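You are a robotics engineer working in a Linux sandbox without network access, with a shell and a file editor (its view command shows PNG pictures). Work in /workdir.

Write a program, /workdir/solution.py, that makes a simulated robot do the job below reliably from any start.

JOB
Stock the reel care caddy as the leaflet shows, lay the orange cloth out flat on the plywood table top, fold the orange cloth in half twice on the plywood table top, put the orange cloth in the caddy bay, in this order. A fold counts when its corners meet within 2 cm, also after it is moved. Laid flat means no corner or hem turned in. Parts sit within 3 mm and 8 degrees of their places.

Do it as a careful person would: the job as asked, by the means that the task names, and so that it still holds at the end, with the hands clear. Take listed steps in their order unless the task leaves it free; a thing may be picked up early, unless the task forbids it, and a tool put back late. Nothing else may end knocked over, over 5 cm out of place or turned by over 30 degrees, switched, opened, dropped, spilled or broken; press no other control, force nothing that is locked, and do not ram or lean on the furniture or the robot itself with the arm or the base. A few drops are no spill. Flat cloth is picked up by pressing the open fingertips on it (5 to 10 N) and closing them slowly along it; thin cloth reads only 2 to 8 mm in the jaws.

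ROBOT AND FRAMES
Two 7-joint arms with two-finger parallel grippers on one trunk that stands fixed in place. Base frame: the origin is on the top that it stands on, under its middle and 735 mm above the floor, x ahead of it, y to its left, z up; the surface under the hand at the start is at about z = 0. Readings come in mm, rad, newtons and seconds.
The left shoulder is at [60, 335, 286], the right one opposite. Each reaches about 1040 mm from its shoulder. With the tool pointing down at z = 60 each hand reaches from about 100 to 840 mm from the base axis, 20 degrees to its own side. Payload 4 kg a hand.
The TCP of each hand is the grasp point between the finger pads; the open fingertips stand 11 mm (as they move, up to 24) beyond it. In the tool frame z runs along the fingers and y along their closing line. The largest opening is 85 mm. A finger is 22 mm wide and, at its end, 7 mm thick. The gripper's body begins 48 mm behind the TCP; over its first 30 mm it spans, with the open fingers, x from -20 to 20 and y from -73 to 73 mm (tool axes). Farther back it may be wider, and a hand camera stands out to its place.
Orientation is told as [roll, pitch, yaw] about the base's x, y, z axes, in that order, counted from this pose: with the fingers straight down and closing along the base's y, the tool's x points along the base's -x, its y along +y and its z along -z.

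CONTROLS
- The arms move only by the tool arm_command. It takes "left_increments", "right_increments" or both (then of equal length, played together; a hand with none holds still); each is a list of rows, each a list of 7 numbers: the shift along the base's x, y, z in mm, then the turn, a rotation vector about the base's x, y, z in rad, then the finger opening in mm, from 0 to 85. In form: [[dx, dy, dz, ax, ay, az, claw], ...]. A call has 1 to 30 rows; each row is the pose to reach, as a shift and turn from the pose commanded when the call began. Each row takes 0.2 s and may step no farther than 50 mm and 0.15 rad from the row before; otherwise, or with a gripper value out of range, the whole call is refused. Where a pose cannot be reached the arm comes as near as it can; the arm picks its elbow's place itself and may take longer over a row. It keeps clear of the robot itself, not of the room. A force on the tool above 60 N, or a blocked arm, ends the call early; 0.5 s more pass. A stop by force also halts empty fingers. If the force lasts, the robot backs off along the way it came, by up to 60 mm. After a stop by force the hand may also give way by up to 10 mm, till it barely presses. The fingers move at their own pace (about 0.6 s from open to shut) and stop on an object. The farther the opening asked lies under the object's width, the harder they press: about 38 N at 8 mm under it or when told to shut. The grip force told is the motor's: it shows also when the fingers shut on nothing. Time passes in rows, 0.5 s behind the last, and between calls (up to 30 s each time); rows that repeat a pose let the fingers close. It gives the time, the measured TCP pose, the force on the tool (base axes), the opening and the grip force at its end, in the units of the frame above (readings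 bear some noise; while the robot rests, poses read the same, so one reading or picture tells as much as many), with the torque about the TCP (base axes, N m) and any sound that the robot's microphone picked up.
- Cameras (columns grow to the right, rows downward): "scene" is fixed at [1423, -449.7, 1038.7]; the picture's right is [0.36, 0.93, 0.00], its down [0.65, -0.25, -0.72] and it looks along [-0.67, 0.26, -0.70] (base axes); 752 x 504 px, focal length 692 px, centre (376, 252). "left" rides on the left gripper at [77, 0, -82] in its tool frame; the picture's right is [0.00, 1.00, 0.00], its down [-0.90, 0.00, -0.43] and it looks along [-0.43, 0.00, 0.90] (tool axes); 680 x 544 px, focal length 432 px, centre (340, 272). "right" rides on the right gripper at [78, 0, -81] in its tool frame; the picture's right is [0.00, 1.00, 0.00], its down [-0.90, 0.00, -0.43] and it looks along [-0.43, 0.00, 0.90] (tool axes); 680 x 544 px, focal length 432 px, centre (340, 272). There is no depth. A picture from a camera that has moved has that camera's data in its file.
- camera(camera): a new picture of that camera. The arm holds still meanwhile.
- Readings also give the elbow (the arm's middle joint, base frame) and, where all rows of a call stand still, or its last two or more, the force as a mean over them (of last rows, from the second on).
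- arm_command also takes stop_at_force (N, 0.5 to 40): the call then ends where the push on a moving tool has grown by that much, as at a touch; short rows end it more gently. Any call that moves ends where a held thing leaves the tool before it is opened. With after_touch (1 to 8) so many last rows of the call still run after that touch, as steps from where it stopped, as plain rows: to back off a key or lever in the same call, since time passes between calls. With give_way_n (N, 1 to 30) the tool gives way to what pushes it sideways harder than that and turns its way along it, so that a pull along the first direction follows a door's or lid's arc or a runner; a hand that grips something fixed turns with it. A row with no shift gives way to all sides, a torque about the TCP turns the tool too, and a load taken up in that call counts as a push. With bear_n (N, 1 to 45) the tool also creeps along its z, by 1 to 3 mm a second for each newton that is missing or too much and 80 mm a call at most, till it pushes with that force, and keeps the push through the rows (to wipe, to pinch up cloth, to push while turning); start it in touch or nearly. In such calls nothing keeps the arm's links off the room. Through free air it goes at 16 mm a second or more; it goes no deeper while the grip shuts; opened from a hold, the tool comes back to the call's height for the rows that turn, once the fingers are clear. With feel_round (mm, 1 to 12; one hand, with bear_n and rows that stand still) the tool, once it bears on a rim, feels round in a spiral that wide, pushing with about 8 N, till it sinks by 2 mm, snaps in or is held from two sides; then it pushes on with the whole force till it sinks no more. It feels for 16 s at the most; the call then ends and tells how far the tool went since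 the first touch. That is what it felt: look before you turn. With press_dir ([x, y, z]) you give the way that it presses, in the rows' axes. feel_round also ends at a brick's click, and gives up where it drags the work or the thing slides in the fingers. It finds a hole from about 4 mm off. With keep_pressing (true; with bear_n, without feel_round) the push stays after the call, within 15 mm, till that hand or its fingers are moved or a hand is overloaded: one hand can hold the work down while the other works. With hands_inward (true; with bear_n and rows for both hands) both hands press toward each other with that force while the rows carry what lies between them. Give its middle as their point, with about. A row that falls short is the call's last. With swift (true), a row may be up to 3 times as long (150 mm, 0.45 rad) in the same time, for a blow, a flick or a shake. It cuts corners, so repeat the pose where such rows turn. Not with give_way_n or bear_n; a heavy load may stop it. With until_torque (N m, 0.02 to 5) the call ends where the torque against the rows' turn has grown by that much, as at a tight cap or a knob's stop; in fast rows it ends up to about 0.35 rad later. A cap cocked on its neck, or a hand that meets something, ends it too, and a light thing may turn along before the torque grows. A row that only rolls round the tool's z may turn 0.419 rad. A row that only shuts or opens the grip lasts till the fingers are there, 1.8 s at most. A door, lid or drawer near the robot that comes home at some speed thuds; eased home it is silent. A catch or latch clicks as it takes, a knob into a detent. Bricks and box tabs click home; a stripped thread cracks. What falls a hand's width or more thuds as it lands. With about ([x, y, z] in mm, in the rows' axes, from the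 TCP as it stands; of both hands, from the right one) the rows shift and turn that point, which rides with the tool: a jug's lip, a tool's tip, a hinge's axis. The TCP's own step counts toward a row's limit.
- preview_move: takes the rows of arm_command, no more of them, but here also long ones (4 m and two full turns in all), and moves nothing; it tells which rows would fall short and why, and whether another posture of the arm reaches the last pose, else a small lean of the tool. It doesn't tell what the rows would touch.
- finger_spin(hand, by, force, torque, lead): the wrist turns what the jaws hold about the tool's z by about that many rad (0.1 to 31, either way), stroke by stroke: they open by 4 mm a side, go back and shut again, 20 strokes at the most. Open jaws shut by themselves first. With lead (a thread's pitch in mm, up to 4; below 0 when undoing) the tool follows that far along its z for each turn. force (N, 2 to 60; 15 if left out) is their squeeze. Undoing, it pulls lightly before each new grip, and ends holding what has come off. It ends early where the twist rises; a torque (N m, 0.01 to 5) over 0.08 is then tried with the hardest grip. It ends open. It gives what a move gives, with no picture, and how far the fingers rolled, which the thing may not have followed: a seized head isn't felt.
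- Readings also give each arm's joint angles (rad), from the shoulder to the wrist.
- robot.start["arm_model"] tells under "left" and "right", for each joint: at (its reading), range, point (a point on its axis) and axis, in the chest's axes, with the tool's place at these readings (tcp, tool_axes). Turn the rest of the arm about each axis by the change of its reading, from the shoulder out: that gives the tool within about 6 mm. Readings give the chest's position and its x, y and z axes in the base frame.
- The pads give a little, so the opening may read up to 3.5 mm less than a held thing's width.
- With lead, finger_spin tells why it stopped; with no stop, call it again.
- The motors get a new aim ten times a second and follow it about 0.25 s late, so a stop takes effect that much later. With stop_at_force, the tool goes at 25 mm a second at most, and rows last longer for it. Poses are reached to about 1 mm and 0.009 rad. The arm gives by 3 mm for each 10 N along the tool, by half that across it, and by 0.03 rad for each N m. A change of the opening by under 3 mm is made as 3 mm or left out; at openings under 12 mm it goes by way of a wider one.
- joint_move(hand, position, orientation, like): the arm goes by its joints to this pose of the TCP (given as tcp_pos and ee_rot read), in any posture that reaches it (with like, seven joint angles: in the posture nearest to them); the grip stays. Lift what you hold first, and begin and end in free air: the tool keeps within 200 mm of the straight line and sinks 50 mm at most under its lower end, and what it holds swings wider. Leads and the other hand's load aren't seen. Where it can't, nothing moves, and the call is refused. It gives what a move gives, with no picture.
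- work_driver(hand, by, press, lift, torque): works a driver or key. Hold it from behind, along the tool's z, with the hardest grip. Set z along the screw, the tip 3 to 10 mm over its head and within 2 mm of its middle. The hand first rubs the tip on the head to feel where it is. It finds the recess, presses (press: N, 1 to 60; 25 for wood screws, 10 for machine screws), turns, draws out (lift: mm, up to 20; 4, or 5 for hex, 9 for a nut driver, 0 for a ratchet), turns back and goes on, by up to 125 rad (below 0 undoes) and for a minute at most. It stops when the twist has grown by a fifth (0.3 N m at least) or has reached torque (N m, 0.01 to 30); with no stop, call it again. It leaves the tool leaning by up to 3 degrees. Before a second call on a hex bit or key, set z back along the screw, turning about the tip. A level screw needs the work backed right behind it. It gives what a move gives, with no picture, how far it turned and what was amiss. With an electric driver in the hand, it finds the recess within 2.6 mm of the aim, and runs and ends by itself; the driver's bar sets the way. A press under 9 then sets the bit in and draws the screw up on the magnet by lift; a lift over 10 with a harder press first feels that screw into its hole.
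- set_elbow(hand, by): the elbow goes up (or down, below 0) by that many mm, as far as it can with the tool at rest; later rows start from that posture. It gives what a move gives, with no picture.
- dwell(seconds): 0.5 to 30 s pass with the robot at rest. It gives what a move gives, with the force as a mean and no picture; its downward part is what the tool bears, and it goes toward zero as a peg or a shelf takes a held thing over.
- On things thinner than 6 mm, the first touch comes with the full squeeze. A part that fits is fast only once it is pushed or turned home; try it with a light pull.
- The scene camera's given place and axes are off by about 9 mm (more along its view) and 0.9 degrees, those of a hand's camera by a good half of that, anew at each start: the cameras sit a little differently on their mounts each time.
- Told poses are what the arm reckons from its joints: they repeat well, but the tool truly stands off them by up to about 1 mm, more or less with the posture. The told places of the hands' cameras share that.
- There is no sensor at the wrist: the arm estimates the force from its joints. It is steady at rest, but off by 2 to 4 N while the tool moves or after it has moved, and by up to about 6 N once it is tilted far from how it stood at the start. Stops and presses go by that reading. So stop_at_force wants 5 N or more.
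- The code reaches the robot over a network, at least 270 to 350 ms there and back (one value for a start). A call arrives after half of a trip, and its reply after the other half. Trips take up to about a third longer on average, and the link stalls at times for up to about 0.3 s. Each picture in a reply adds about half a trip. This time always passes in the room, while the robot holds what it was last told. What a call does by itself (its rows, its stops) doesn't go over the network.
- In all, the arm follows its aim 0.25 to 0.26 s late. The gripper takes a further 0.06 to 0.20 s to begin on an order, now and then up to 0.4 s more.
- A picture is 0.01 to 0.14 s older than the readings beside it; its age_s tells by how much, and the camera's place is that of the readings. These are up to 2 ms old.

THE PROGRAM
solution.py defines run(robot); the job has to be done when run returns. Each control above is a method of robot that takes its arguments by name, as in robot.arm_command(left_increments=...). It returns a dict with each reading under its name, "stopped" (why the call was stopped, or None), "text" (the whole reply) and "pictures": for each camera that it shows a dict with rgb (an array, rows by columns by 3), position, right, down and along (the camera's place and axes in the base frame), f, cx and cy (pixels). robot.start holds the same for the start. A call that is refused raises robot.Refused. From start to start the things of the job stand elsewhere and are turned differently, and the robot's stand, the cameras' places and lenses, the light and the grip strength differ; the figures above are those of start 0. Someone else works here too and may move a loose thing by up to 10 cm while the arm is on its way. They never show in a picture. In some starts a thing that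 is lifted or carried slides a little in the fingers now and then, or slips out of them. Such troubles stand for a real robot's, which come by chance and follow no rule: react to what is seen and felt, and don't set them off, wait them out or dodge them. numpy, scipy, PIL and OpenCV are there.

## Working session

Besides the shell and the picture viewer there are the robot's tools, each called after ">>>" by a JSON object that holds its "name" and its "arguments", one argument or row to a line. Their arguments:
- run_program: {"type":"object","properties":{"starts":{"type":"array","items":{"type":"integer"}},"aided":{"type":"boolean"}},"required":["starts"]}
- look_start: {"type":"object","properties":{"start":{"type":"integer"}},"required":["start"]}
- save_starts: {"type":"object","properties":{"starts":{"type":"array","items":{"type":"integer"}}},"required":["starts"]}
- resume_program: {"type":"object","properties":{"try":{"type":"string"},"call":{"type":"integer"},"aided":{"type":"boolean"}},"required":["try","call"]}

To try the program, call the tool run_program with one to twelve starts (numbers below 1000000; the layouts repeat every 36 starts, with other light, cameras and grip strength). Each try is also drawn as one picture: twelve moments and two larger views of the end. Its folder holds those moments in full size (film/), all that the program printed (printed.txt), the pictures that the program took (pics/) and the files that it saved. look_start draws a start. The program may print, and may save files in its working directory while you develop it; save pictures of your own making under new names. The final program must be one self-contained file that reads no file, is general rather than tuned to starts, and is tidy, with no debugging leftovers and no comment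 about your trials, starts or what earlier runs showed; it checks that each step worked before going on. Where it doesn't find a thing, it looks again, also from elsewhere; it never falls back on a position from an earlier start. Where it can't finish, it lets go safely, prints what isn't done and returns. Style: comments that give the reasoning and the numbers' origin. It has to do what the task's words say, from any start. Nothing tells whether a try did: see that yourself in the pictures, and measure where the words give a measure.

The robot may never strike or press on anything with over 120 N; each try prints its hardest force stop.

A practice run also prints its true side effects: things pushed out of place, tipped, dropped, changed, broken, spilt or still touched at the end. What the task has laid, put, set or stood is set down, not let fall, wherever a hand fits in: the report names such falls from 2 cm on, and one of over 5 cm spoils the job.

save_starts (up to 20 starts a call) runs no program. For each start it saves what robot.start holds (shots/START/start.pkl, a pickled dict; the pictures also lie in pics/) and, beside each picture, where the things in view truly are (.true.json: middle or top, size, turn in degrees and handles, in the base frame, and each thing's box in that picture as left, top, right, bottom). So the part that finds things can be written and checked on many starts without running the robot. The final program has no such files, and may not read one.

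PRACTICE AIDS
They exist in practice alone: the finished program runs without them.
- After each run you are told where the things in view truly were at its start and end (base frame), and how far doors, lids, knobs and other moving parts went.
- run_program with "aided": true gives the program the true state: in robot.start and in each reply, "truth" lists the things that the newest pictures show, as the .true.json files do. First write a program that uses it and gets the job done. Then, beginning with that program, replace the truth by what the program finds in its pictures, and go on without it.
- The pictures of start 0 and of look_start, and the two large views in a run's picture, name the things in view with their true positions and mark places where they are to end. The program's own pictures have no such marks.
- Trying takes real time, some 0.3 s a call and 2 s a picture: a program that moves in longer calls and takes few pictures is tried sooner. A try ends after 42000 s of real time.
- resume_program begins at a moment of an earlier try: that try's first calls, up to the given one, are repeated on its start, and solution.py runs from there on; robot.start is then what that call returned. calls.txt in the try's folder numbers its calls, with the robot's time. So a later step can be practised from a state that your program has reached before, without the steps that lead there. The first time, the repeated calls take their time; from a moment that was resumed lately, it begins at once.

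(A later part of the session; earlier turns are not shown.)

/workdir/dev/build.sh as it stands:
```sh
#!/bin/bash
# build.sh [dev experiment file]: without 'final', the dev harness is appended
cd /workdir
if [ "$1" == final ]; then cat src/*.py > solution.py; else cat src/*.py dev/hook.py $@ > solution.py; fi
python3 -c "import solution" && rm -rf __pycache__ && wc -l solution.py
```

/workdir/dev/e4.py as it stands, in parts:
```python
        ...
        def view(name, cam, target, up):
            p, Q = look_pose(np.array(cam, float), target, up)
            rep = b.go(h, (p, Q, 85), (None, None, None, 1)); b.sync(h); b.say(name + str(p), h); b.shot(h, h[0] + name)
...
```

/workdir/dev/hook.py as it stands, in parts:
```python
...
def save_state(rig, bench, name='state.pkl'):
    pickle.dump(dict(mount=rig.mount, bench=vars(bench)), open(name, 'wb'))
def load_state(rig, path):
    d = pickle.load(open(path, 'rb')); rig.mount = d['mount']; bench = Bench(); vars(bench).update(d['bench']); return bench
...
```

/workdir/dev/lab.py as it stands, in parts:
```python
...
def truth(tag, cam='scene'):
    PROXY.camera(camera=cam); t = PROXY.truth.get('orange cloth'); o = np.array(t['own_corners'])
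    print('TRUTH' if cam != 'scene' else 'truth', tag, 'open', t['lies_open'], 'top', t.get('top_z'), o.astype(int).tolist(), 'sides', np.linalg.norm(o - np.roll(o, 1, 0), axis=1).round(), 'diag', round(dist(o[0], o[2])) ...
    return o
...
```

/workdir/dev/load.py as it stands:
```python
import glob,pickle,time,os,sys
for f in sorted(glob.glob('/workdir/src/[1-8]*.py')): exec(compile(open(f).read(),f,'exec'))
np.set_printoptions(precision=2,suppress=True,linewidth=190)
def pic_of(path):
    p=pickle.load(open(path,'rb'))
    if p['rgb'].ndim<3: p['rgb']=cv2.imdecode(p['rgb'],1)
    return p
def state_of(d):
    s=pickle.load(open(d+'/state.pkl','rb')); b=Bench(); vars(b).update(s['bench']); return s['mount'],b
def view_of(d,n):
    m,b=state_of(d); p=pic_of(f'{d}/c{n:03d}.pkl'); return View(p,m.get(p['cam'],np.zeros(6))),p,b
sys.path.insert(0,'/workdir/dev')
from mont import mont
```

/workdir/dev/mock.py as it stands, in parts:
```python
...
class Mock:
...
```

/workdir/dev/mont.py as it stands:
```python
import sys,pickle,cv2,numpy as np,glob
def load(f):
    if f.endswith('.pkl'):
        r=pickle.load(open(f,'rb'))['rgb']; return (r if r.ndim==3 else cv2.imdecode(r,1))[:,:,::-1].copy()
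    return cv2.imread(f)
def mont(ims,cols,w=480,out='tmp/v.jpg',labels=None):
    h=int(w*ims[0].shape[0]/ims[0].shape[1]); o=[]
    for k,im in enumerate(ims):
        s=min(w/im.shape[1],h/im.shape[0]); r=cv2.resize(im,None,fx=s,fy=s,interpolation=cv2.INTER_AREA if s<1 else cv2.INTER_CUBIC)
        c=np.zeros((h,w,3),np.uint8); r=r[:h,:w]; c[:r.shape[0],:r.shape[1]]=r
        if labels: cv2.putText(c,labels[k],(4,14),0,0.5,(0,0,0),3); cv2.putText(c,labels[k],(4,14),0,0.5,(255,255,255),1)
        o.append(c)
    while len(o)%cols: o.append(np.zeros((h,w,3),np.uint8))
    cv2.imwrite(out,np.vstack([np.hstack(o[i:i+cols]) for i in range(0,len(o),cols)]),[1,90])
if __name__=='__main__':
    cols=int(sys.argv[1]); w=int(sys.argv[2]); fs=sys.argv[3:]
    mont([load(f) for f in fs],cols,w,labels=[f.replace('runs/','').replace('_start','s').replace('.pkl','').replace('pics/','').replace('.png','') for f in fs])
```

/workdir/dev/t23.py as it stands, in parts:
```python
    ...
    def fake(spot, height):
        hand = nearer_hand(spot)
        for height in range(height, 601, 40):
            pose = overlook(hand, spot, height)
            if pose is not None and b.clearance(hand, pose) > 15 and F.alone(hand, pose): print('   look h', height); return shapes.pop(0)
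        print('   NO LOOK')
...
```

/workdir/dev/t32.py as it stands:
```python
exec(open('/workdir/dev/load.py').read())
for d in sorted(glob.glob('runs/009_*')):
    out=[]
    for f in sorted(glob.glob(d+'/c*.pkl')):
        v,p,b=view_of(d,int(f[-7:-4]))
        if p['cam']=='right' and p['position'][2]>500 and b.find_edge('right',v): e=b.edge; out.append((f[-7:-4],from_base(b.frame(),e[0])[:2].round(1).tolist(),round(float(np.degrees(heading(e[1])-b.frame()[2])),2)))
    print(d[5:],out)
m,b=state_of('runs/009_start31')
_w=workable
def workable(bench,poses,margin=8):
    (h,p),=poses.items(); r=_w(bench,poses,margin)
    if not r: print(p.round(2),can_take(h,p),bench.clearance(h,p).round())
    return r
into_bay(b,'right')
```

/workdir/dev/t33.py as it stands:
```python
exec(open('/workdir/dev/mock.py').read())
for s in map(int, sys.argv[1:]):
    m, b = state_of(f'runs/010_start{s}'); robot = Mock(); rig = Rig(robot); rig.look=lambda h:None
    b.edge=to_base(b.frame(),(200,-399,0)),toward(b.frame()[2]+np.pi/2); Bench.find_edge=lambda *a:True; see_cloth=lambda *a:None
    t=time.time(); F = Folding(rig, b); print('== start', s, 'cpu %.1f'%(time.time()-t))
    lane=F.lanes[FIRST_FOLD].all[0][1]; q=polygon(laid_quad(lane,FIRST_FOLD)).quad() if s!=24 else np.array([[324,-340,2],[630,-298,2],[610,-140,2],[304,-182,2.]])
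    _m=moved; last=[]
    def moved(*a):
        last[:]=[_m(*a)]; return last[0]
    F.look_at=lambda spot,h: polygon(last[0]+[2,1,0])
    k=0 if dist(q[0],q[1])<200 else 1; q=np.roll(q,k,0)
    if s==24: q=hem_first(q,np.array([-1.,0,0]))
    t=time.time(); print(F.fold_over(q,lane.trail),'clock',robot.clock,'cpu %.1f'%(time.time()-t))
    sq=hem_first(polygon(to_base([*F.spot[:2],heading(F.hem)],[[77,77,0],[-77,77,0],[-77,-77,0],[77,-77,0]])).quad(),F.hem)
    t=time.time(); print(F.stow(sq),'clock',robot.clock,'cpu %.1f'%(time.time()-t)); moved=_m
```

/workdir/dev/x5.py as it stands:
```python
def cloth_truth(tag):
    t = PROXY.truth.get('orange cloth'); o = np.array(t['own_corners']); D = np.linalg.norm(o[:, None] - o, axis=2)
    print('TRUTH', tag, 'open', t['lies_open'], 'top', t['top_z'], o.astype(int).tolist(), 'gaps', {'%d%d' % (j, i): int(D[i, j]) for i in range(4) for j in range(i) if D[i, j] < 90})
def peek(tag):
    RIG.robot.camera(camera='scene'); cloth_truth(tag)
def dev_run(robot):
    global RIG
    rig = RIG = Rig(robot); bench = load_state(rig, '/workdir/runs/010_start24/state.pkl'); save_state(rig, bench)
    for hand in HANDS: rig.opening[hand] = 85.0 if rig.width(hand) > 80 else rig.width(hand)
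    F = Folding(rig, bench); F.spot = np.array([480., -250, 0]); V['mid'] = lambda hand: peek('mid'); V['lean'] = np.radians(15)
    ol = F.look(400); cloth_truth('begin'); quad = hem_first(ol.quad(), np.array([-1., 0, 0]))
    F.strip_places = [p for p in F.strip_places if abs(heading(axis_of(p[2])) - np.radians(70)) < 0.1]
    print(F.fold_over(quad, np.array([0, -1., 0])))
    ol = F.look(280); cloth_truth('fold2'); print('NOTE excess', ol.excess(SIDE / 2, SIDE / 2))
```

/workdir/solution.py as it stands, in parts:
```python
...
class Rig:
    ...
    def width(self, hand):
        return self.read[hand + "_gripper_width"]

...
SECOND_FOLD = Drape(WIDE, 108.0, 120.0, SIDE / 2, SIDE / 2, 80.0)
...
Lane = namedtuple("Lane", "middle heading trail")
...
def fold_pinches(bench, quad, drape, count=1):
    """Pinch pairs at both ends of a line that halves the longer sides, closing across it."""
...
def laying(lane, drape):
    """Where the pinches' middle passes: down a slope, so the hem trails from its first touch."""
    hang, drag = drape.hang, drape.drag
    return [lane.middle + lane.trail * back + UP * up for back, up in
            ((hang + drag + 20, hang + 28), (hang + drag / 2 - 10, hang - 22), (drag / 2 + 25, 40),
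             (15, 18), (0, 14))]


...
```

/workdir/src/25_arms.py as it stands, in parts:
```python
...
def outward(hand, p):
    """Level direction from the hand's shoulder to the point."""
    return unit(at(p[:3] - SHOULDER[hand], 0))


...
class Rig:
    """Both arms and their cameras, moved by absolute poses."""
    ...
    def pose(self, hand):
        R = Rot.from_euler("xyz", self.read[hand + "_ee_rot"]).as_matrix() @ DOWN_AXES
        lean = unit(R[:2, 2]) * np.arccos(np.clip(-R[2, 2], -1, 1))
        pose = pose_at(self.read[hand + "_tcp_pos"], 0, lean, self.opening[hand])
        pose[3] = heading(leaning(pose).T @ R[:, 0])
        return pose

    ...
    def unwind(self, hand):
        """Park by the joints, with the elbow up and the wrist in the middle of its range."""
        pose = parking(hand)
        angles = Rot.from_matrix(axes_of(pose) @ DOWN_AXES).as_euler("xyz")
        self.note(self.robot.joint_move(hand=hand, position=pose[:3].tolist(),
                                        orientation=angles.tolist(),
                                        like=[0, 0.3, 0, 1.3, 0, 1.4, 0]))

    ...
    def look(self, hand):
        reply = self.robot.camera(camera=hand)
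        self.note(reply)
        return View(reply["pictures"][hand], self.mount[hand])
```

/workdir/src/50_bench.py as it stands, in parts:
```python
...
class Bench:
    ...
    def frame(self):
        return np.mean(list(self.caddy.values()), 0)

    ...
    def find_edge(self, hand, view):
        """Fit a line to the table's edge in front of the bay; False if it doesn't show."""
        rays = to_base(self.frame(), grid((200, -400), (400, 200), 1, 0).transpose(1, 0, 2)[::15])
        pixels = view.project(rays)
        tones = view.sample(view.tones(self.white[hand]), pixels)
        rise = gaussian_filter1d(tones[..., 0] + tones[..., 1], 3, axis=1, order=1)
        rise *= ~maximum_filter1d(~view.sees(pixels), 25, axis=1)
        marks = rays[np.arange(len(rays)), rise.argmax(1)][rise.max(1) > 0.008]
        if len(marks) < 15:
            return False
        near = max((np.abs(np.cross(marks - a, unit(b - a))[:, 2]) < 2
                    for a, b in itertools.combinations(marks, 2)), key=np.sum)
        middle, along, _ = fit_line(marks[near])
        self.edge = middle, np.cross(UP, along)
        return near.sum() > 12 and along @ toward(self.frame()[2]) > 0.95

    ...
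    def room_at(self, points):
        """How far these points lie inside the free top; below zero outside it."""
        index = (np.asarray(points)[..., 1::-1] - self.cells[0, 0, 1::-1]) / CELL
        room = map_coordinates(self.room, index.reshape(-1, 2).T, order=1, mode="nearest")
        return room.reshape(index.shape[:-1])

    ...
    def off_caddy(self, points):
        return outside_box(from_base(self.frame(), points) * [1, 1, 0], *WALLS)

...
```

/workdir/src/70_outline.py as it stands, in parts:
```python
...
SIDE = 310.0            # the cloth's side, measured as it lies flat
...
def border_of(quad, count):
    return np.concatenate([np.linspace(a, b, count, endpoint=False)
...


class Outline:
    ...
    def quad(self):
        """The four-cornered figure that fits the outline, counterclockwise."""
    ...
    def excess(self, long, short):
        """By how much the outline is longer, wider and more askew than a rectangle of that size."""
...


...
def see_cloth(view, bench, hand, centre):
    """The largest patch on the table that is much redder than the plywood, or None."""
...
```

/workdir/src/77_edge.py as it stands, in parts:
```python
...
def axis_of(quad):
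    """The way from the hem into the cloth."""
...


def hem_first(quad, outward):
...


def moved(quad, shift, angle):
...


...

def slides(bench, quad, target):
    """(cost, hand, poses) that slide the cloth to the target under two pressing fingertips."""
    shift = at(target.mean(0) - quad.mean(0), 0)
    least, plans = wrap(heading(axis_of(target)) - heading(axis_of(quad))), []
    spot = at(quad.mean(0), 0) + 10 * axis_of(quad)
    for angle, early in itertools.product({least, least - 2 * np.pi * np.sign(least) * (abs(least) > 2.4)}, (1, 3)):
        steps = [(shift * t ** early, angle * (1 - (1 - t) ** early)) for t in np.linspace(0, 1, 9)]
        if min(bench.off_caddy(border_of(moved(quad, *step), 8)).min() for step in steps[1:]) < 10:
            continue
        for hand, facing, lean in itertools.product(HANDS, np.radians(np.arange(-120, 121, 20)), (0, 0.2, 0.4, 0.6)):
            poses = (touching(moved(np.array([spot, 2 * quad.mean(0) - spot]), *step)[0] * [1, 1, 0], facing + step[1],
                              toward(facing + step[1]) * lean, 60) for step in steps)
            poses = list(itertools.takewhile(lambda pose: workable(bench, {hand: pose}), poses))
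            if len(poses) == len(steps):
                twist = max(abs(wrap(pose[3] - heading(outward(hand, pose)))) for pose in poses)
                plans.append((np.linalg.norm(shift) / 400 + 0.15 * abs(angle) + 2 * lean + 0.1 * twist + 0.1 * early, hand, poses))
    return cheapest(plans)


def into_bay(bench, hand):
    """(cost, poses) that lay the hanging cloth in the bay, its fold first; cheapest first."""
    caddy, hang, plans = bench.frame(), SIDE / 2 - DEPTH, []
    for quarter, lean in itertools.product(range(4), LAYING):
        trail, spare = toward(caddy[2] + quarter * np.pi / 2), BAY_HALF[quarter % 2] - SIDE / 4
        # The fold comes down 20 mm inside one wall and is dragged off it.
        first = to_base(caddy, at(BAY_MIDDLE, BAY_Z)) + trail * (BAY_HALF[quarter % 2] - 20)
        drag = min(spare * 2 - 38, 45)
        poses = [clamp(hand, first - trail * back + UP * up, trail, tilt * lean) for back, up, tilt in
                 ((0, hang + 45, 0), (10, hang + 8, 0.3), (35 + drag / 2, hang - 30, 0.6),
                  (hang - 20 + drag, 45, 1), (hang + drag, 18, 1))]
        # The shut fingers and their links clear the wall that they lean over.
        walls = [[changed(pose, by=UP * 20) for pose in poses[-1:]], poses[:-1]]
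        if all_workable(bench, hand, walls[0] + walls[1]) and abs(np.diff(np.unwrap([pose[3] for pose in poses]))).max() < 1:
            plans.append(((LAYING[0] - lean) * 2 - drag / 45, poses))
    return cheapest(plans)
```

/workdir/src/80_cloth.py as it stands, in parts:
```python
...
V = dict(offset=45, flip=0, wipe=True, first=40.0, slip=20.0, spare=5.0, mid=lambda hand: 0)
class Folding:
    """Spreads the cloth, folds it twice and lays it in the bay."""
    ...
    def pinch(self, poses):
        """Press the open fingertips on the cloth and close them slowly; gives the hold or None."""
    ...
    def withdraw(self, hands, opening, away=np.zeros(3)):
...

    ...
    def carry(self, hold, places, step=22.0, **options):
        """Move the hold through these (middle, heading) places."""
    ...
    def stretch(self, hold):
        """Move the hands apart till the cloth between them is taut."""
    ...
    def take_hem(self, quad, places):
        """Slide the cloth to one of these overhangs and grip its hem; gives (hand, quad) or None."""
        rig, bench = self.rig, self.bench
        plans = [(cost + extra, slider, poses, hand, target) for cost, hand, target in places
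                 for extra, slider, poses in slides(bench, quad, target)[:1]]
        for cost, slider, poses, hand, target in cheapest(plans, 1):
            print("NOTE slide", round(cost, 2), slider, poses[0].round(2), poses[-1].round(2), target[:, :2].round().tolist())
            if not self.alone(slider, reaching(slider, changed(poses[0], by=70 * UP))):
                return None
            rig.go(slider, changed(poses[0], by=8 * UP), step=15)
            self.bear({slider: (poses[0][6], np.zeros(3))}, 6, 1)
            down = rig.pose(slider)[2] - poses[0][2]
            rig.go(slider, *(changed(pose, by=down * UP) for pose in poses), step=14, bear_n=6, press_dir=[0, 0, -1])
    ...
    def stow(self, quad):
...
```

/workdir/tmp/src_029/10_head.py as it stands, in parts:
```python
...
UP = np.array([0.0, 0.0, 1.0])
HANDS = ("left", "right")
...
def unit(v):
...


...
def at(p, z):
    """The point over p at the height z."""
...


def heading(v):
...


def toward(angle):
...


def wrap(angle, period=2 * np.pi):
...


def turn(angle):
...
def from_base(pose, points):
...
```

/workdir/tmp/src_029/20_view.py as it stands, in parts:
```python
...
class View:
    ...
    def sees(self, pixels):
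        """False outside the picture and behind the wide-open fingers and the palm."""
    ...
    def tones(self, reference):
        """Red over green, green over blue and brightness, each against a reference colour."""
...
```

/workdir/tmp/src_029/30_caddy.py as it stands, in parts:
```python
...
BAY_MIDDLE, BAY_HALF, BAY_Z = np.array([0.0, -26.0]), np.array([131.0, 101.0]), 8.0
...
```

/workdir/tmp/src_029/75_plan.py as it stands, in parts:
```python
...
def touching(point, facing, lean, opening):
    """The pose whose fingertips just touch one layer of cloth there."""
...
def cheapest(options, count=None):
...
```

```bash
cd /workdir; cut -c1-260 runs/030_start24/log.txt
```

```text
  #1 230s/8r   | l [380.2 400.3 449.8] F[ 0 -1  0] w85.1 g0 q3,5,6,7 [ 0.2 -0.   1.7  0.2] ez706 | r [ 545.3 -307.3  375.2] F[ 2 -1  0] w84.8 g0 q3,5,6,7 [ 0.2 -0.   1.   0.1] ez703
  #2 picture right
  #3 233s/21r   | l [380.1 400.3 450.2] F[ 0 -1  1] w85.1 g0 q3,5,6,7 [ 0.2 -0.   1.7  0.2] ez706 | r [ 403.1 -266.3  293.9] F[ 4 -1  0] w84.8 g0 q3,5,6,7 [0.1 0.  0.8 0. ] ez702
  #4 picture right
  #5 236s/32r   | l [379.7 399.5 450.1] F[0 0 1] w85.1 g0 q3,5,6,7 [ 0.2 -0.   1.7  0.2] ez705 | r [ 378.5 -263.   494.4] F[0 0 2] w84.8 g0 q3,5,6,7 [0.1 0.  1.4 0. ] ez694
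  #6 picture right
TRUTH begin open 0.5 top 25.0 [[324, -340, 2], [630, -298, 3], [641, -291, 1], [330, -328, 1]] gaps {'12': 13, '03': 13}
False
  #7 240s/45r   | l [380.5 400.1 449.9] F[-1 -1  2] w85.1 g0 q3,5,6,7 [ 0.2 -0.   1.7  0.2] ez706 | r [ 413.3 -257.4  175. ] F[ 4 -1  3] w84.8 g0 q3,5,6,7 [ 0.1 -0.1  0.3  0.1] ez704
  #8 picture right
  #9 244s/57r   | l [380.4 399.9 449.7] F[-1 -1  2] w85.1 g0 q3,5,6,7 [ 0.2 -0.   1.7  0.2] ez706 | r [ 368.4 -267.2  494.5] F[ 3 -2  2] w84.8 g0 q3,5,6,7 [ 0.1  0.   1.4 -0. ] ez691
  #10 picture right
TRUTH fold2 open 0.5 top 25.0 [[324, -340, 2], [630, -298, 3], [641, -291, 1], [330, -328, 1]] gaps {'12': 13, '03': 13}
NOTE excess [159.59  -1.81 161.15   2.34   2.01]
```

```bash
cd /workdir; cat > dev/t34.py <<'E'
exec(open('/workdir/dev/mock.py').read())
d='runs/030_start24'; v,p,b=view_of(d,2); print(b.find_edge('right',v),from_base(b.frame(),b.edge[0]),np.degrees(heading(b.edge[1])))
robot=Mock(); rig=Rig(robot); rig.look=lambda h:v; F=Folding(rig,b)
for c,h,q in F.strip_places: print(round(c,2),h,q.mean(0).round(),np.degrees(heading(axis_of(q))).round())
v,p,_=view_of(d,6); ol=see_cloth(v,b,'right',np.array([480,-250,0.])); quad=hem_first(ol.quad(),np.array([-1.,0,0])); print(quad, b.off_caddy(border_of(quad,8)).min())
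for c,h,q in F.strip_places: print([round(x[0],2) for x in slides(b,quad,q)[:2]],end=' ')
E
python3 dev/t34.py
```

```text
True [  77.5 -318.6    0. ] 97.58255316084531
1.11 right [ 652. -179.    0.] 88.0
1.29 right [ 625. -190.    0.] 78.0
[[ 305.97 -189.27    2.  ]
 [ 328.29 -340.34    2.  ]
 [ 641.72 -299.27    2.  ]
 [ 617.12 -143.7     2.  ]] 17.89115437685983
[] [] 
```

```bash
cd /workdir; python3 - <<'E'
exec(open('/workdir/dev/load.py').read())
v,p,b=view_of('runs/030_start24',2); cv2.imwrite('tmp/v.jpg',v.rgb[::1,::1,::-1])
E
```

```text
(no output)
```

View /workdir/tmp/v.jpg

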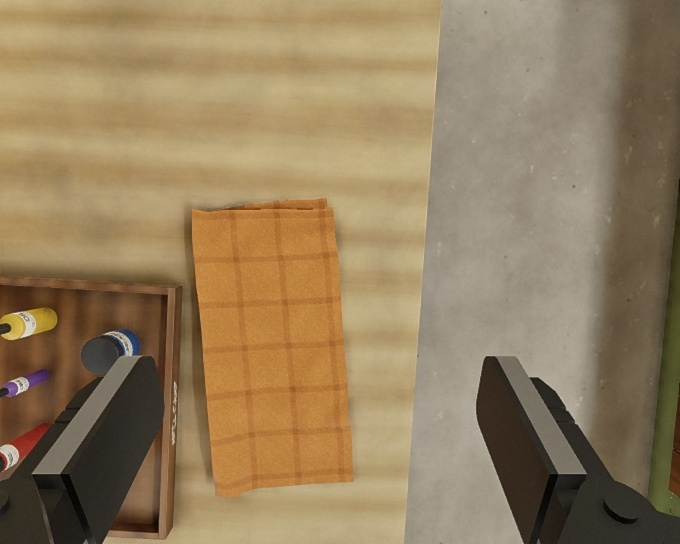

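```bash
cd /workdir; python3 - <<'E'
p='src/50_bench.py'; s=open(p).read()
s=s.replace('''        rise = gaussian_filter1d(tones[..., 0] + tones[..., 1], 3, axis=1, order=1)
''','''        warm = tones[..., 0] + tones[..., 1]
        plywood = np.percentile(warm[view.sees(pixels) & (self.room_at(rays) > 20)], 30)
        # Capped at the plywood's warmth, so that a hem of the cloth makes no step.
        rise = gaussian_filter1d(np.minimum(warm, plywood), 3, axis=1, order=1)
''')
open(p,'w').write(s)
p='src/77_edge.py'; s=open(p).read()
a=s.index('def slides('); b=s.index('def into_bay')
s=s[:a]+'''def slide_ways(bench, quad, target):
    """(cost, (shift, turn) steps) that bring the cloth to the target, round the caddy."""
    shift = at(target.mean(0) - quad.mean(0), 0)
    least = wrap(heading(axis_of(target)) - heading(axis_of(quad)))
    angles = {least, least - 2 * np.pi * np.sign(least) * (abs(least) > 2.4)}
    for angle, late, bow in itertools.product(angles, (1, 3, 0.5), (0, -40, 40, -80, 80)):
        steps = [(shift * t + np.cross(UP, unit(shift)) * bow * 4 * t * (1 - t), angle * t ** late)
                 for t in np.linspace(0, 1, 11)]
        quads = np.array([moved(quad, *step) for step in steps[1:]])
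        # It keeps off the caddy, and well over half of it on the table.
        if (bench.off_caddy(border_of(quads.transpose(1, 0, 2), 8)).min() > 12
                and ((quads.mean(1) - bench.edge[0]) @ bench.edge[1]).min() > 35):
            yield np.linalg.norm(shift) / 400 + 0.15 * abs(angle) + 0.1 * (late != 1) + abs(bow) / 300, steps


def slide_plan(bench, quad, target):
    """(cost, hand, poses) to slide the cloth there under two pressing fingertips, or None."""
    spot = at(quad.mean(0), 0)
    for cost, steps in cheapest(slide_ways(bench, quad, target), 3):
        for lean in (0, 0.2, 0.4, 0.6):
            plans = []
            for hand, facing in itertools.product(HANDS, np.radians(np.arange(-160, 161, 20))):
                poses = (touching(spot + shift + turn(angle) @ axis_of(quad) * 10, facing + angle,
                                  toward(facing + angle) * lean, 60) for shift, angle in steps)
                poses = list(itertools.takewhile(lambda pose: workable(bench, {hand: pose}), poses))
                if len(poses) == len(steps):
                    twist = max(abs(wrap(pose[3] - heading(outward(hand, pose)))) for pose in poses)
                    plans.append((cost + 2 * lean + 0.1 * twist, hand, poses))
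            if plans:
                return cheapest(plans)[0]
    return None


'''+s[b:]
open(p,'w').write(s)
p='src/80_cloth.py'; s=open(p).read()
s=s.replace('''        plans = [(cost + extra, slider, poses, hand, target) for cost, hand, target in places
                 for extra, slider, poses in slides(bench, quad, target)[:1]]''','''        plans = [(cost + plan[0], *plan[1:], hand, target) for cost, hand, target in places
                 for plan in [slide_plan(bench, quad, target)] if plan]''')
open(p,'w').write(s)
E
sed -i 's/print(\[round(x\[0\],2) for x in slides(b,quad,q)\[:2\]\],end=. .)/print((slide_plan(b,quad,q) or [None])[0],end=" ")/' dev/t34.py; python3 dev/t34.py; echo; python3 dev/t32.py | head -12; python3 dev/t33.py 24 0 1 31 | grep -v NOTE
```

```text
True [ 167.5  -400.16    0.  ] 89.8652244097618
0.41 right [ 610. -285.    0.] 80.0
0.59 right [ 581. -293.    0.] 70.0
0.76 right [ 635. -285.    0.] 80.0
0.9 right [ 551. -304.    0.] 60.0
0.94 right [ 606. -293.    0.] 70.0
1.2 right [ 660. -285.    0.] 80.0
1.25 right [ 576. -304.    0.] 60.0
1.29 right [ 631. -293.    0.] 70.0
1.29 right [ 656. -293.    0.] 70.0
1.32 right [ 519. -318.    0.] 50.0
1.39 right [ 685. -285.    0.] 80.0
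1.6 right [ 601. -304.    0.] 60.0
[[ 305.97 -189.27    2.  ]
 [ 328.29 -340.34    2.  ]
 [ 641.72 -299.27    2.  ]
 [ 617.12 -143.7     2.  ]] 17.89115437685983
0.6251618157184771 0.5221901778016865 0.685805214655673 0.439163684808328 0.5804413164339322 0.747008398995809 0.49102981594120443 0.6400238943813982 0.7004292406034048 0.38582603140840976 0.8085734618561402 0.5463511200095396 
009_start0 [('030', [460.0, -399.3], 90.13)]
009_start1 [('028', [349.4, -399.2], 90.19)]
009_start15 [('031', [310.6, -399.4], 90.28)]
009_start2 [('030', [460.0, -398.1], 90.11)]
009_start24 [('030', [467.5, -401.4], 89.9)]
009_start3 [('030', [460.0, -397.7], 89.95)]
009_start31 [('028', [460.0, -398.9], 90.17)]
009_start33 [('028', [460.0, -399.9], 90.32)]
009_start4 [('030', [467.5, -398.3], 90.2)]
009_start5 [('030', [467.5, -402.0], 90.06)]
009_start6 [('030', [460.0, -399.6], 90.23)]
009_start7 [('019', [145.0, -399.5], 90.19), ('030', [467.5, -399.9], 90.22)]
== start 24 cpu 0.7
True clock 43.60000000000001 cpu 0.5
True clock 96.1 cpu 0.5
== start 0 cpu 0.7
True clock 43.80000000000001 cpu 0.3
True clock 94.10000000000001 cpu 0.5
== start 1 cpu 0.6
True clock 46.4 cpu 0.4
True clock 99.89999999999999 cpu 0.9
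== start 31 cpu 0.5
True clock 50.50000000000001 cpu 0.4
True clock 103.60000000000001 cpu 0.5
```

```bash
cd /workdir; cat >> dev/x5.py <<'E'
    global into_bay, BAY_Z
    import copy; fake = copy.deepcopy(bench); fake.caddy = {h: p + [230, -120, 0] for h, p in bench.caddy.items()}
    _ib = into_bay; BAY_Z = 0.0
    into_bay = lambda b, hand: _ib(fake, hand)
    print(F.stow(hem_first(ol.quad(), F.hem))); F.spot = F.spot + [230, -120, 0]
    ol = F.look(280); cloth_truth('stow'); print('NOTE excess', ol.excess(SIDE / 2, SIDE / 2))
E
sed -i 's/F.look(400)/F.look(500)/' dev/x5.py; dev/build.sh dev/x5.py
```

```text
2281 solution.py
```

>>> {"name": "resume_program", "arguments": {
  "try": "010_start24",
  "call": 90,
  "aided": true
}}

```text
start 24: the program ran to its end; ended at 323 s after 42 calls; force stops 0; side effects: none; picture: runs/031_start24/film.png
truly, at the start (base frame, mm): grease jar middle [465.0, -77.0, 32.0], turned 42.0 degrees; polish jar middle [325.0, -77.0, 36.0], turned -42.0 degrees; cleaner bottle middle [395.0, -80.0, 52.0], turned 0.0 degrees; reel oil bottle middle [490.0, 8.0, 49.0], turned 57.0 degrees; swab tube middle [363.0, 6.0, 49.0], turned -19.0 degrees; wax stick middle [300.0, 3.0, 40.0], turned -57.0 degrees; graphite tube middle [427.0, 10.0, 46.0], turned 19.0 degrees; orange cloth middle [845.0, 69.0, 23.0], its own corners [[796.0, -14.0, 8.0], [857.0, 46.0, 1.0], [923.0, 28.0, 1.0], [770.0, 147.0, 1.0]], 23% lying open; plywood table top top [395.0, -2.0, 0.0], turned 0.0 degrees; caddy bay top [395.0, -28.0, 8.0], turned 0.0 degrees; caddy leaflet middle [401.0, 266.0, 133.0], turned 0.0 degrees; reel care caddy middle [395.0, -2.0, 14.0], turned 0.0 degrees
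truly, at the end (base frame, mm): grease jar middle [465.0, -77.0, 32.0], turned 42.0 degrees; polish jar middle [325.0, -77.0, 36.0], turned -42.0 degrees; cleaner bottle middle [395.0, -80.0, 52.0], turned 0.0 degrees; reel oil bottle middle [490.0, 8.0, 49.0], turned 57.0 degrees; swab tube middle [363.0, 6.0, 49.0], turned -19.0 degrees; wax stick middle [300.0, 3.0, 40.0], turned -57.0 degrees; graphite tube middle [427.0, 10.0, 46.0], turned 19.0 degrees; orange cloth middle [562.0, -354.0, -1.0], its own corners [[510.0, -427.0, -49.0], [494.0, -420.0, -43.0], [502.0, -419.0, -54.0], [465.0, -261.0, 1.0]], 28% lying open; plywood table top top [395.0, -2.0, 0.0], turned 0.0 degrees; caddy bay top [395.0, -28.0, 8.0], turned 0.0 degrees; caddy leaflet middle [401.0, 266.0, 133.0], turned 0.0 degrees
```

```bash
cd /workdir; cut -c1-250 runs/031_start24/log.txt | sed 's/| l \[380[^|]*//'
```

```text
  #1 230s/8r   | r [ 545.1 -308.   374.8] F[ 2 -1  0] w84.8 g0 q3,5,6,7 [ 0.2 -0.   1.   0.1] ez703
  #2 picture right
  #3 233s/21r   | r [ 401.  -265.6  394.9] F[ 2 -1  0] w84.8 g0 q3,5,6,7 [0.1 0.  1.1 0. ] ez697
  #4 picture right
TRUTH begin open 0.5 top 25.0 [[324, -340, 2], [630, -298, 3], [641, -291, 1], [330, -328, 1]] gaps {'12': 13, '03': 13}
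NOTE slide 1.12 right [ 482.7  -241.09   19.22   -0.35    0.      0.     60.  ] [ 584.47 -283.53   19.22    0.73    0.      0.     60.  ] [[455.0, -412.0], [600.0, -465.0], [707.0, -174.0], [562.0, -121.0]]
  #5 237s/33r   | l [379.5 400.4 449.8] F[ 0 -1  0] w85.1 g0 q3,5,6,7 [ 0.2 -0.   1.7  0.2] ez705 | r [ 483.  -241.5   89.4] F[ 2 -2  1] w59.9 g0 q3,5,6,7 [ 0.1 -0.1  0.7 -0.5] ez638
  #6 239s/41r   | r [ 482.4 -240.7   27.3] F[4 1 2] w59.9 g0 q3,5,6,7 [ 0.1 -0.1  0.5 -0.5] ez606
  #7 242s/69r  {'bear_n': 6, 'press_dir': [0, 0, -1]} | r [ 482.5 -240.5   20.9] F[4 1 5] w59.9 g1 q3,5,6,7 [ 0.1 -0.1  0.5 -0.5] ez603
  #8 245s/110r  {'bear_n': 6, 'press_dir': [0, 0, -1]} | r [ 584.8 -282.9   20.7] F[-1  0  7] w60.5 g2 q3,5,6,7 [-0.2  0.2  0.8  0.5] ez559
  #9 248s/132r   | r [ 584.3 -283.7  118. ] F[3 0 0] w59.9 g0 q3,5,6,7 [-0.2  0.2  1.   0.5] ez604
  #10 251s/142r   | r [ 506.  -299.3  213.3] F[5 0 1] w84.8 g0 q3,5,6,7 [-0.1  0.   0.4 -0. ] ez699
  #11 picture right
NOTE slid [[454.0, -416.0], [599.0, -466.0], [710.0, -170.0], [561.0, -119.0]] [[-8.0, 7.0], [-11.0, -2.0], [7.0, -10.0], [11.0, -0.0]]
  #12 255s/155r   | r [ 503.4 -468.9  142.2] F[2 2 0] w70.0 g0 q3,5,6,7 [-0.3 -0.4  1.   0.5] ez622
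  #13 257s/164r   | r [ 504.4 -467.6   14.8] F[ 3 -1  0] w70.0 g0 q3,5,6,7 [-0.4 -0.6  1.   0.9] ez436
  #14 259s/171r   | r [ 520.2 -431.3   13.5] F[ 0 -1  0] w70.0 g0 q3,5,6,7 [-0.4 -0.7  0.9  0.9] ez437
  #15 261s/193r   | r [ 521.  -430.6   14.5] F[ 0 -1 -1] w8.7 g36 q3,5,6,7 [-0.5 -0.7  0.9  0.9] ez435
  #16 267s/248r   | r [ 604.1 -245.1  132.7] F[ 1 -2  1] w7.6 g36 q3,5,6,7 [ 0.1 -0.1  1.  -0.5] ez601
  #17 picture right
NOTE over 28.5 76.8 [ 717.19 -180.2     2.  ] [array([ 595., -400.]), array([ 650., -376.]), array([ 640., -313.]), array([ 654., -311.]), array([ 706., -177.]), array([ 607., -134.]), array([ 545., -159.]), array([ 559., -207.]), array([ 470., -162.
  #18 picture scene
TRUTH mid open 0.35 top 129.0 [[621, -304, 84], [709, -189, 3], [708, -176, 1], [652, -376, 1]] gaps {'12': 13}
  #19 272s/288r   | r [ 635.5 -174.5   52.3] F[ 3 -1  2] w2.0 g35 q3,5,6,7 [ 0.2  0.   1.3 -0.7] ez488
  #20 picture scene
TRUTH mid open 0.32 top 49.0 [[624, -222, 40], [709, -188, 3], [708, -176, 1], [652, -374, 1]] gaps {'12': 12}
  #21 274s/305r   | r [ 635.4 -174.5   52.6] F[ 3 -1  2] w19.9 g0 q3,5,6,7 [ 0.2  0.   1.3 -0.7] ez488
  #22 277s/322r   | r [ 640.1 -164.1  166.3] F[ 2  0 -1] w19.9 g0 q3,5,6,7 [ 0.2  0.   1.6 -0.7] ez518
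True
  #23 280s/331r   | r [ 553.4 -234.1  174.8] F[ 3 -1  1] w85.1 g0 q3,5,6,7 [-0.   0.   0.4 -0. ] ez675
  #24 picture right
  #25 284s/342r   | r [ 511.2 -257.5  494. ] F[ 2  0 -1] w85.1 g0 q3,5,6,7 [-0.  -0.   1.4  0. ] ez706
  #26 picture right
TRUTH fold2 open 0.33 top 37.0 [[699, -169, 16], [709, -188, 3], [708, -176, 1], [653, -374, 1]] gaps {'01': 25, '02': 18, '12': 12}
NOTE excess [ -7.98  34.34  95.07  -5.36 -37.78]
NOTE slide 1.46 right [ 602.61 -250.05   19.22    1.4     0.      0.     60.  ] [ 562.46 -348.96   19.22   -1.35    0.      0.     60.  ] [[485.0, -436.0], [640.0, -437.0], [640.0, -282.0], [485.0, -281.0]]
  #27 289s/357r   | r [ 603.  -250.1   89. ] F[2 0 0] w60.5 g0 q3,5,6,7 [-0.2  0.2  1.   1.1] ez580
  #28 291s/370r   | r [ 602.1 -250.4   27.5] F[2 0 3] w60.5 g0 q3,5,6,7 [-0.2  0.2  0.8  1.1] ez551
  #29 294s/400r  {'bear_n': 6, 'press_dir': [0, 0, -1]} | r [ 602.6 -250.3   22.6] F[ 2 -2  6] w60.5 g1 q3,5,6,7 [-0.2  0.2  0.8  1.1] ez549
  #30 301s/495r  {'bear_n': 6, 'press_dir': [0, 0, -1]} | r [ 563.4 -343.9   22.3] F[2 2 6] w60.5 g1 q3,5,6,7 [ 0.5 -0.5  0.8 -0.8] ez562
  #31 302s/510r  {'bear_n': 6, 'press_dir': [0, 0, -1]} | r [ 562.1 -349.3   22.6] F[4 2 4] w60.5 g0 q3,5,6,7 [ 0.5 -0.5  0.8 -0.9] ez561
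  #32 304s/540r   | r [ 561.4 -349.9  121.1] F[2 0 0] w60.5 g0 q3,5,6,7 [ 0.6 -0.4  1.  -1. ] ez608
  #33 309s/556r   | l [379.6 399.3 450.2] F[ 0 -2  1] w85.1 g0 q3,5,6,7 [ 0.2 -0.   1.7  0.2] ez706 | r [ 487.6 -355.   213.3] F[ 4 -1  0] w85.1 g0 q3,5,6,7 [ 0.3 -0.1  0.4  0.2] ez702
  #34 picture right
NOTE slid [[487.0, -460.0], [637.0, -457.0], [643.0, -310.0], [482.0, -210.0]] None
False
  #35 312s/569r   | r [ 779.2 -363.3  174.7] F[ 3 -1  0] w85.1 g0 q3,5,6,7 [ 0.3 -0.3  0.8  0.2] ez570
  #36 picture right
  #37 316s/585r   | r [655.4 -58.2 492.4] F[1 0 0] w85.1 g0 q3,5,6,7 [ 0.2 -0.1  1.5  0. ] ez641
  #38 picture right
  #39 320s/596r   | l [379.5 399.5 449.7] F[-1 -2  1] w85.1 g0 q3,5,6,7 [ 0.2 -0.   1.7  0.2] ez706 | r [ 678.1 -264.3  494.2] F[1 1 1] w85.1 g0 q3,5,6,7 [ 0.3 -0.2  1.6  0.1] ez651
  #40 picture right
  #41 323s/608r   | r [ 460.6 -333.8  493.9] F[ 1 -1  2] w85.1 g0 q3,5,6,7 [ 0.3  0.   1.4 -0. ] ez704
  #42 picture right
TRUTH stow open 0.28 top 27.0 [[510, -427, -49], [494, -420, -43], [502, -419, -54], [465, -261, 1]] gaps {'01': 18, '02': 12, '12': 13}
NOTE excess [ 23.43  50.83   4.67 -37.46  35.43]
```

```bash
cd /workdir; cat > dev/raw.py <<'E'
"""raw.py run cols width n...: raw pictures side by side"""
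exec(open('/workdir/dev/load.py').read())
d='runs/'+sys.argv[1]; cols,w=int(sys.argv[2]),int(sys.argv[3]); ims=[]
for n in sys.argv[4:]:
    p=pic_of(f'{d}/c{int(n):03d}.pkl'); im=p['rgb']
    if p['cam']=='scene':
        t=[x for x in p['truth'] if x['name']=='orange cloth'][0]; q=np.array(t['centre'])+[0,0,30]-p['position']; u,v=[int(c+p['f']*(q@p[k])/(q@p['along'])) for c,k in((p['cx'],'right'),(p['cy'],'down'))]
        im=cv2.getRectSubPix(np.ascontiguousarray(im),(225,180),(u,v))
    im=cv2.resize(im,(w,int(w*.8))); cv2.putText(im,n,(3,14),0,0.5,(0,0,0),1); ims.append(im)
while len(ims)%cols: ims.append(ims[0]*0)
cv2.imwrite('tmp/v.jpg',np.vstack([np.hstack(ims[k:k+cols]) for k in range(0,len(ims),cols)])[...,::-1],[1,88])
E
python3 dev/raw.py 031_start24 3 440 11 17 18 20 24 34
```

```text
(no output)
```

View /workdir/tmp/v.jpg

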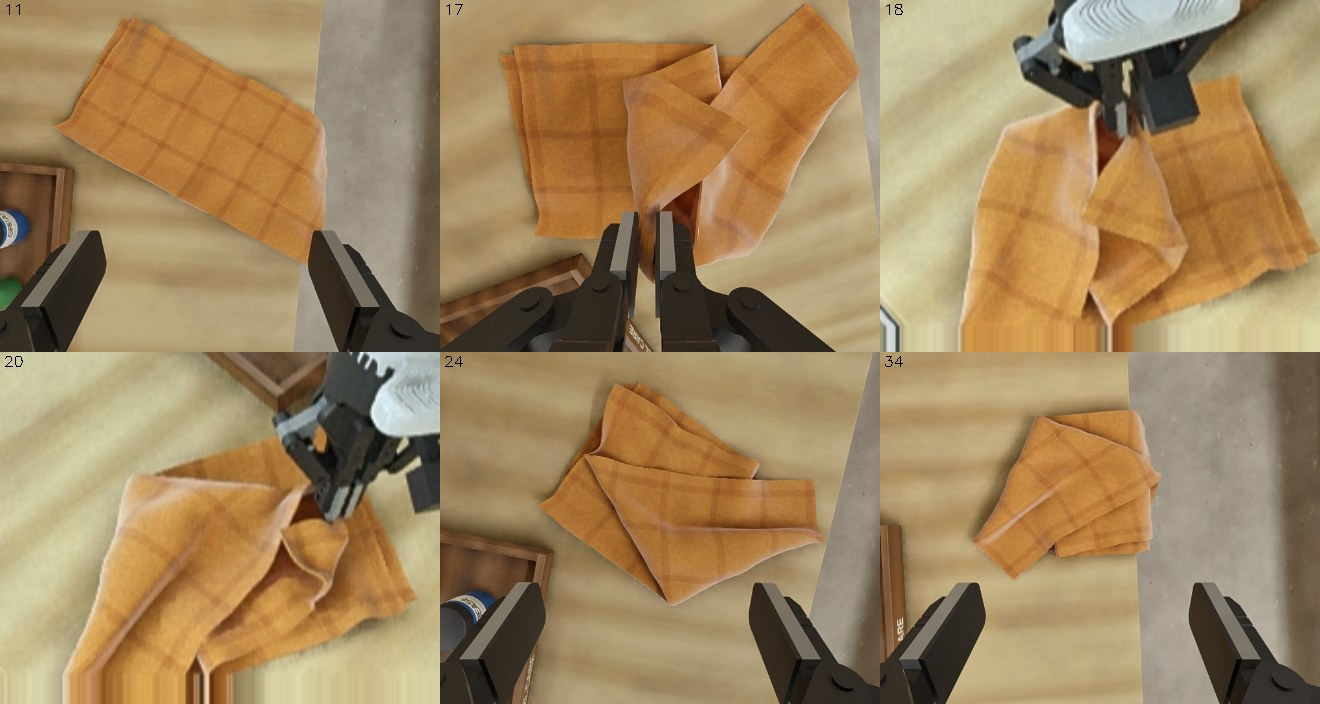

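```bash
cd /workdir; mkdir -p tmp/edge_src; cp src/* tmp/edge_src/; rm src/77_edge.py; cp tmp/src_029/80_cloth.py src/80_cloth.py
cat > dev/labx.py <<'E'
def own():
    return np.array(PROXY.truth['orange cloth']['own_corners'])
def peek(tag, trail=None):
    RIG.robot.camera(camera='scene'); t = PROXY.truth['orange cloth']; o = own(); D = np.linalg.norm(o[:, None] - o, axis=2)
    r = o - o.mean(0)
    if trail is not None: r = r @ np.array([trail, np.cross(UP, trail), UP]).T
    print('TRUTH %-14s' % tag, 'max %2d' % D.max(), 'x', r[:, 0].round().astype(int).tolist(), 'y', r[:, 1].round().astype(int).tolist(), 'z', o[:, 2].astype(int).tolist(), 'at', o.mean(0)[:2].round().tolist(), 'top', t['top_z'], 'w', [round(RIG.width(h), 1) for h in HANDS])
def resume_rig(robot, run='010_start24'):
    global RIG
    rig = RIG = Rig(robot); bench = load_state(rig, f'/workdir/runs/{run}/state.pkl'); save_state(rig, bench)
    for hand in HANDS: rig.opening[hand] = 85.0 if rig.width(hand) > 80 else 0.0 if rig.width(hand) < 12 else rig.width(hand)
    return rig, bench
E
cat > dev/x6.py <<'E'
def dev_run(robot):
    rig, bench = resume_rig(robot); F = Folding(rig, bench); F.spot = np.array([480., -250, 0])
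    ol = F.look(500); cost, poses = fold_pinches(bench, ol.quad(), SECOND_FOLD, 3)[0]; print('NOTE', [p.round(2) for p in poses.values()])
    hold = F.pinch(poses); peek('pinched'); h = hold.heading; X = toward(h + np.pi / 2); span0 = hold.span; print('NOTE span', span0, h)
    C = np.array([600., -255, 0])
    def one(tag, sign=1, drag=80, span=None, step=18):
        trail = X * sign; drape = SECOND_FOLD._replace(drag=drag); lane = Lane(C - trail * (120 + drag) / 2, h, trail); down = laying(lane, drape)
        F.carry(hold, [(at(hold.middle, 60), h), (at(hold.middle + (down[0] - hold.middle) * 0.4, 160), h), (down[0] + UP * 12, h)], step=25)
        if span == 'taut':
            F.stretch(hold); hold.span += 3; V['taut'] = hold.span; F.carry(hold, [(down[0], h)])
        elif span: hold.span = span; F.carry(hold, [(down[0], h)])
        peek(tag + ' hang', X); F.carry(hold, [(p, h) for p in down[1:]], step=step); peek(tag, X); return lane
    one('base'); one('base'); one('back', -1); one('taut', span='taut'); one('taut'); one('taut back', -1); one('taut nodrag', drag=0); one('slack', span=span0 - 14)
    lane = one('taut', span=V['taut'])
    F.withdraw(HANDS, 42, -12 * lane.trail); peek('released', X); F.spot = lane.middle + 50 * X; F.look(300)
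E
cat dev/build.sh; sed -i 's#cat dev/hook.py#cat dev/hook.py dev/labx.py#' dev/build.sh; dev/build.sh dev/x6.py; grep -c "def peek" solution.py
```

```text
#!/bin/bash
# build.sh [dev experiment file]: without 'final', the dev harness is appended
cd /workdir
if [ "$1" == final ]; then cat src/*.py > solution.py; else cat src/*.py dev/hook.py $@ > solution.py; fi
python3 -c "import solution" && rm -rf __pycache__ && wc -l solution.py
2063 solution.py
0
```

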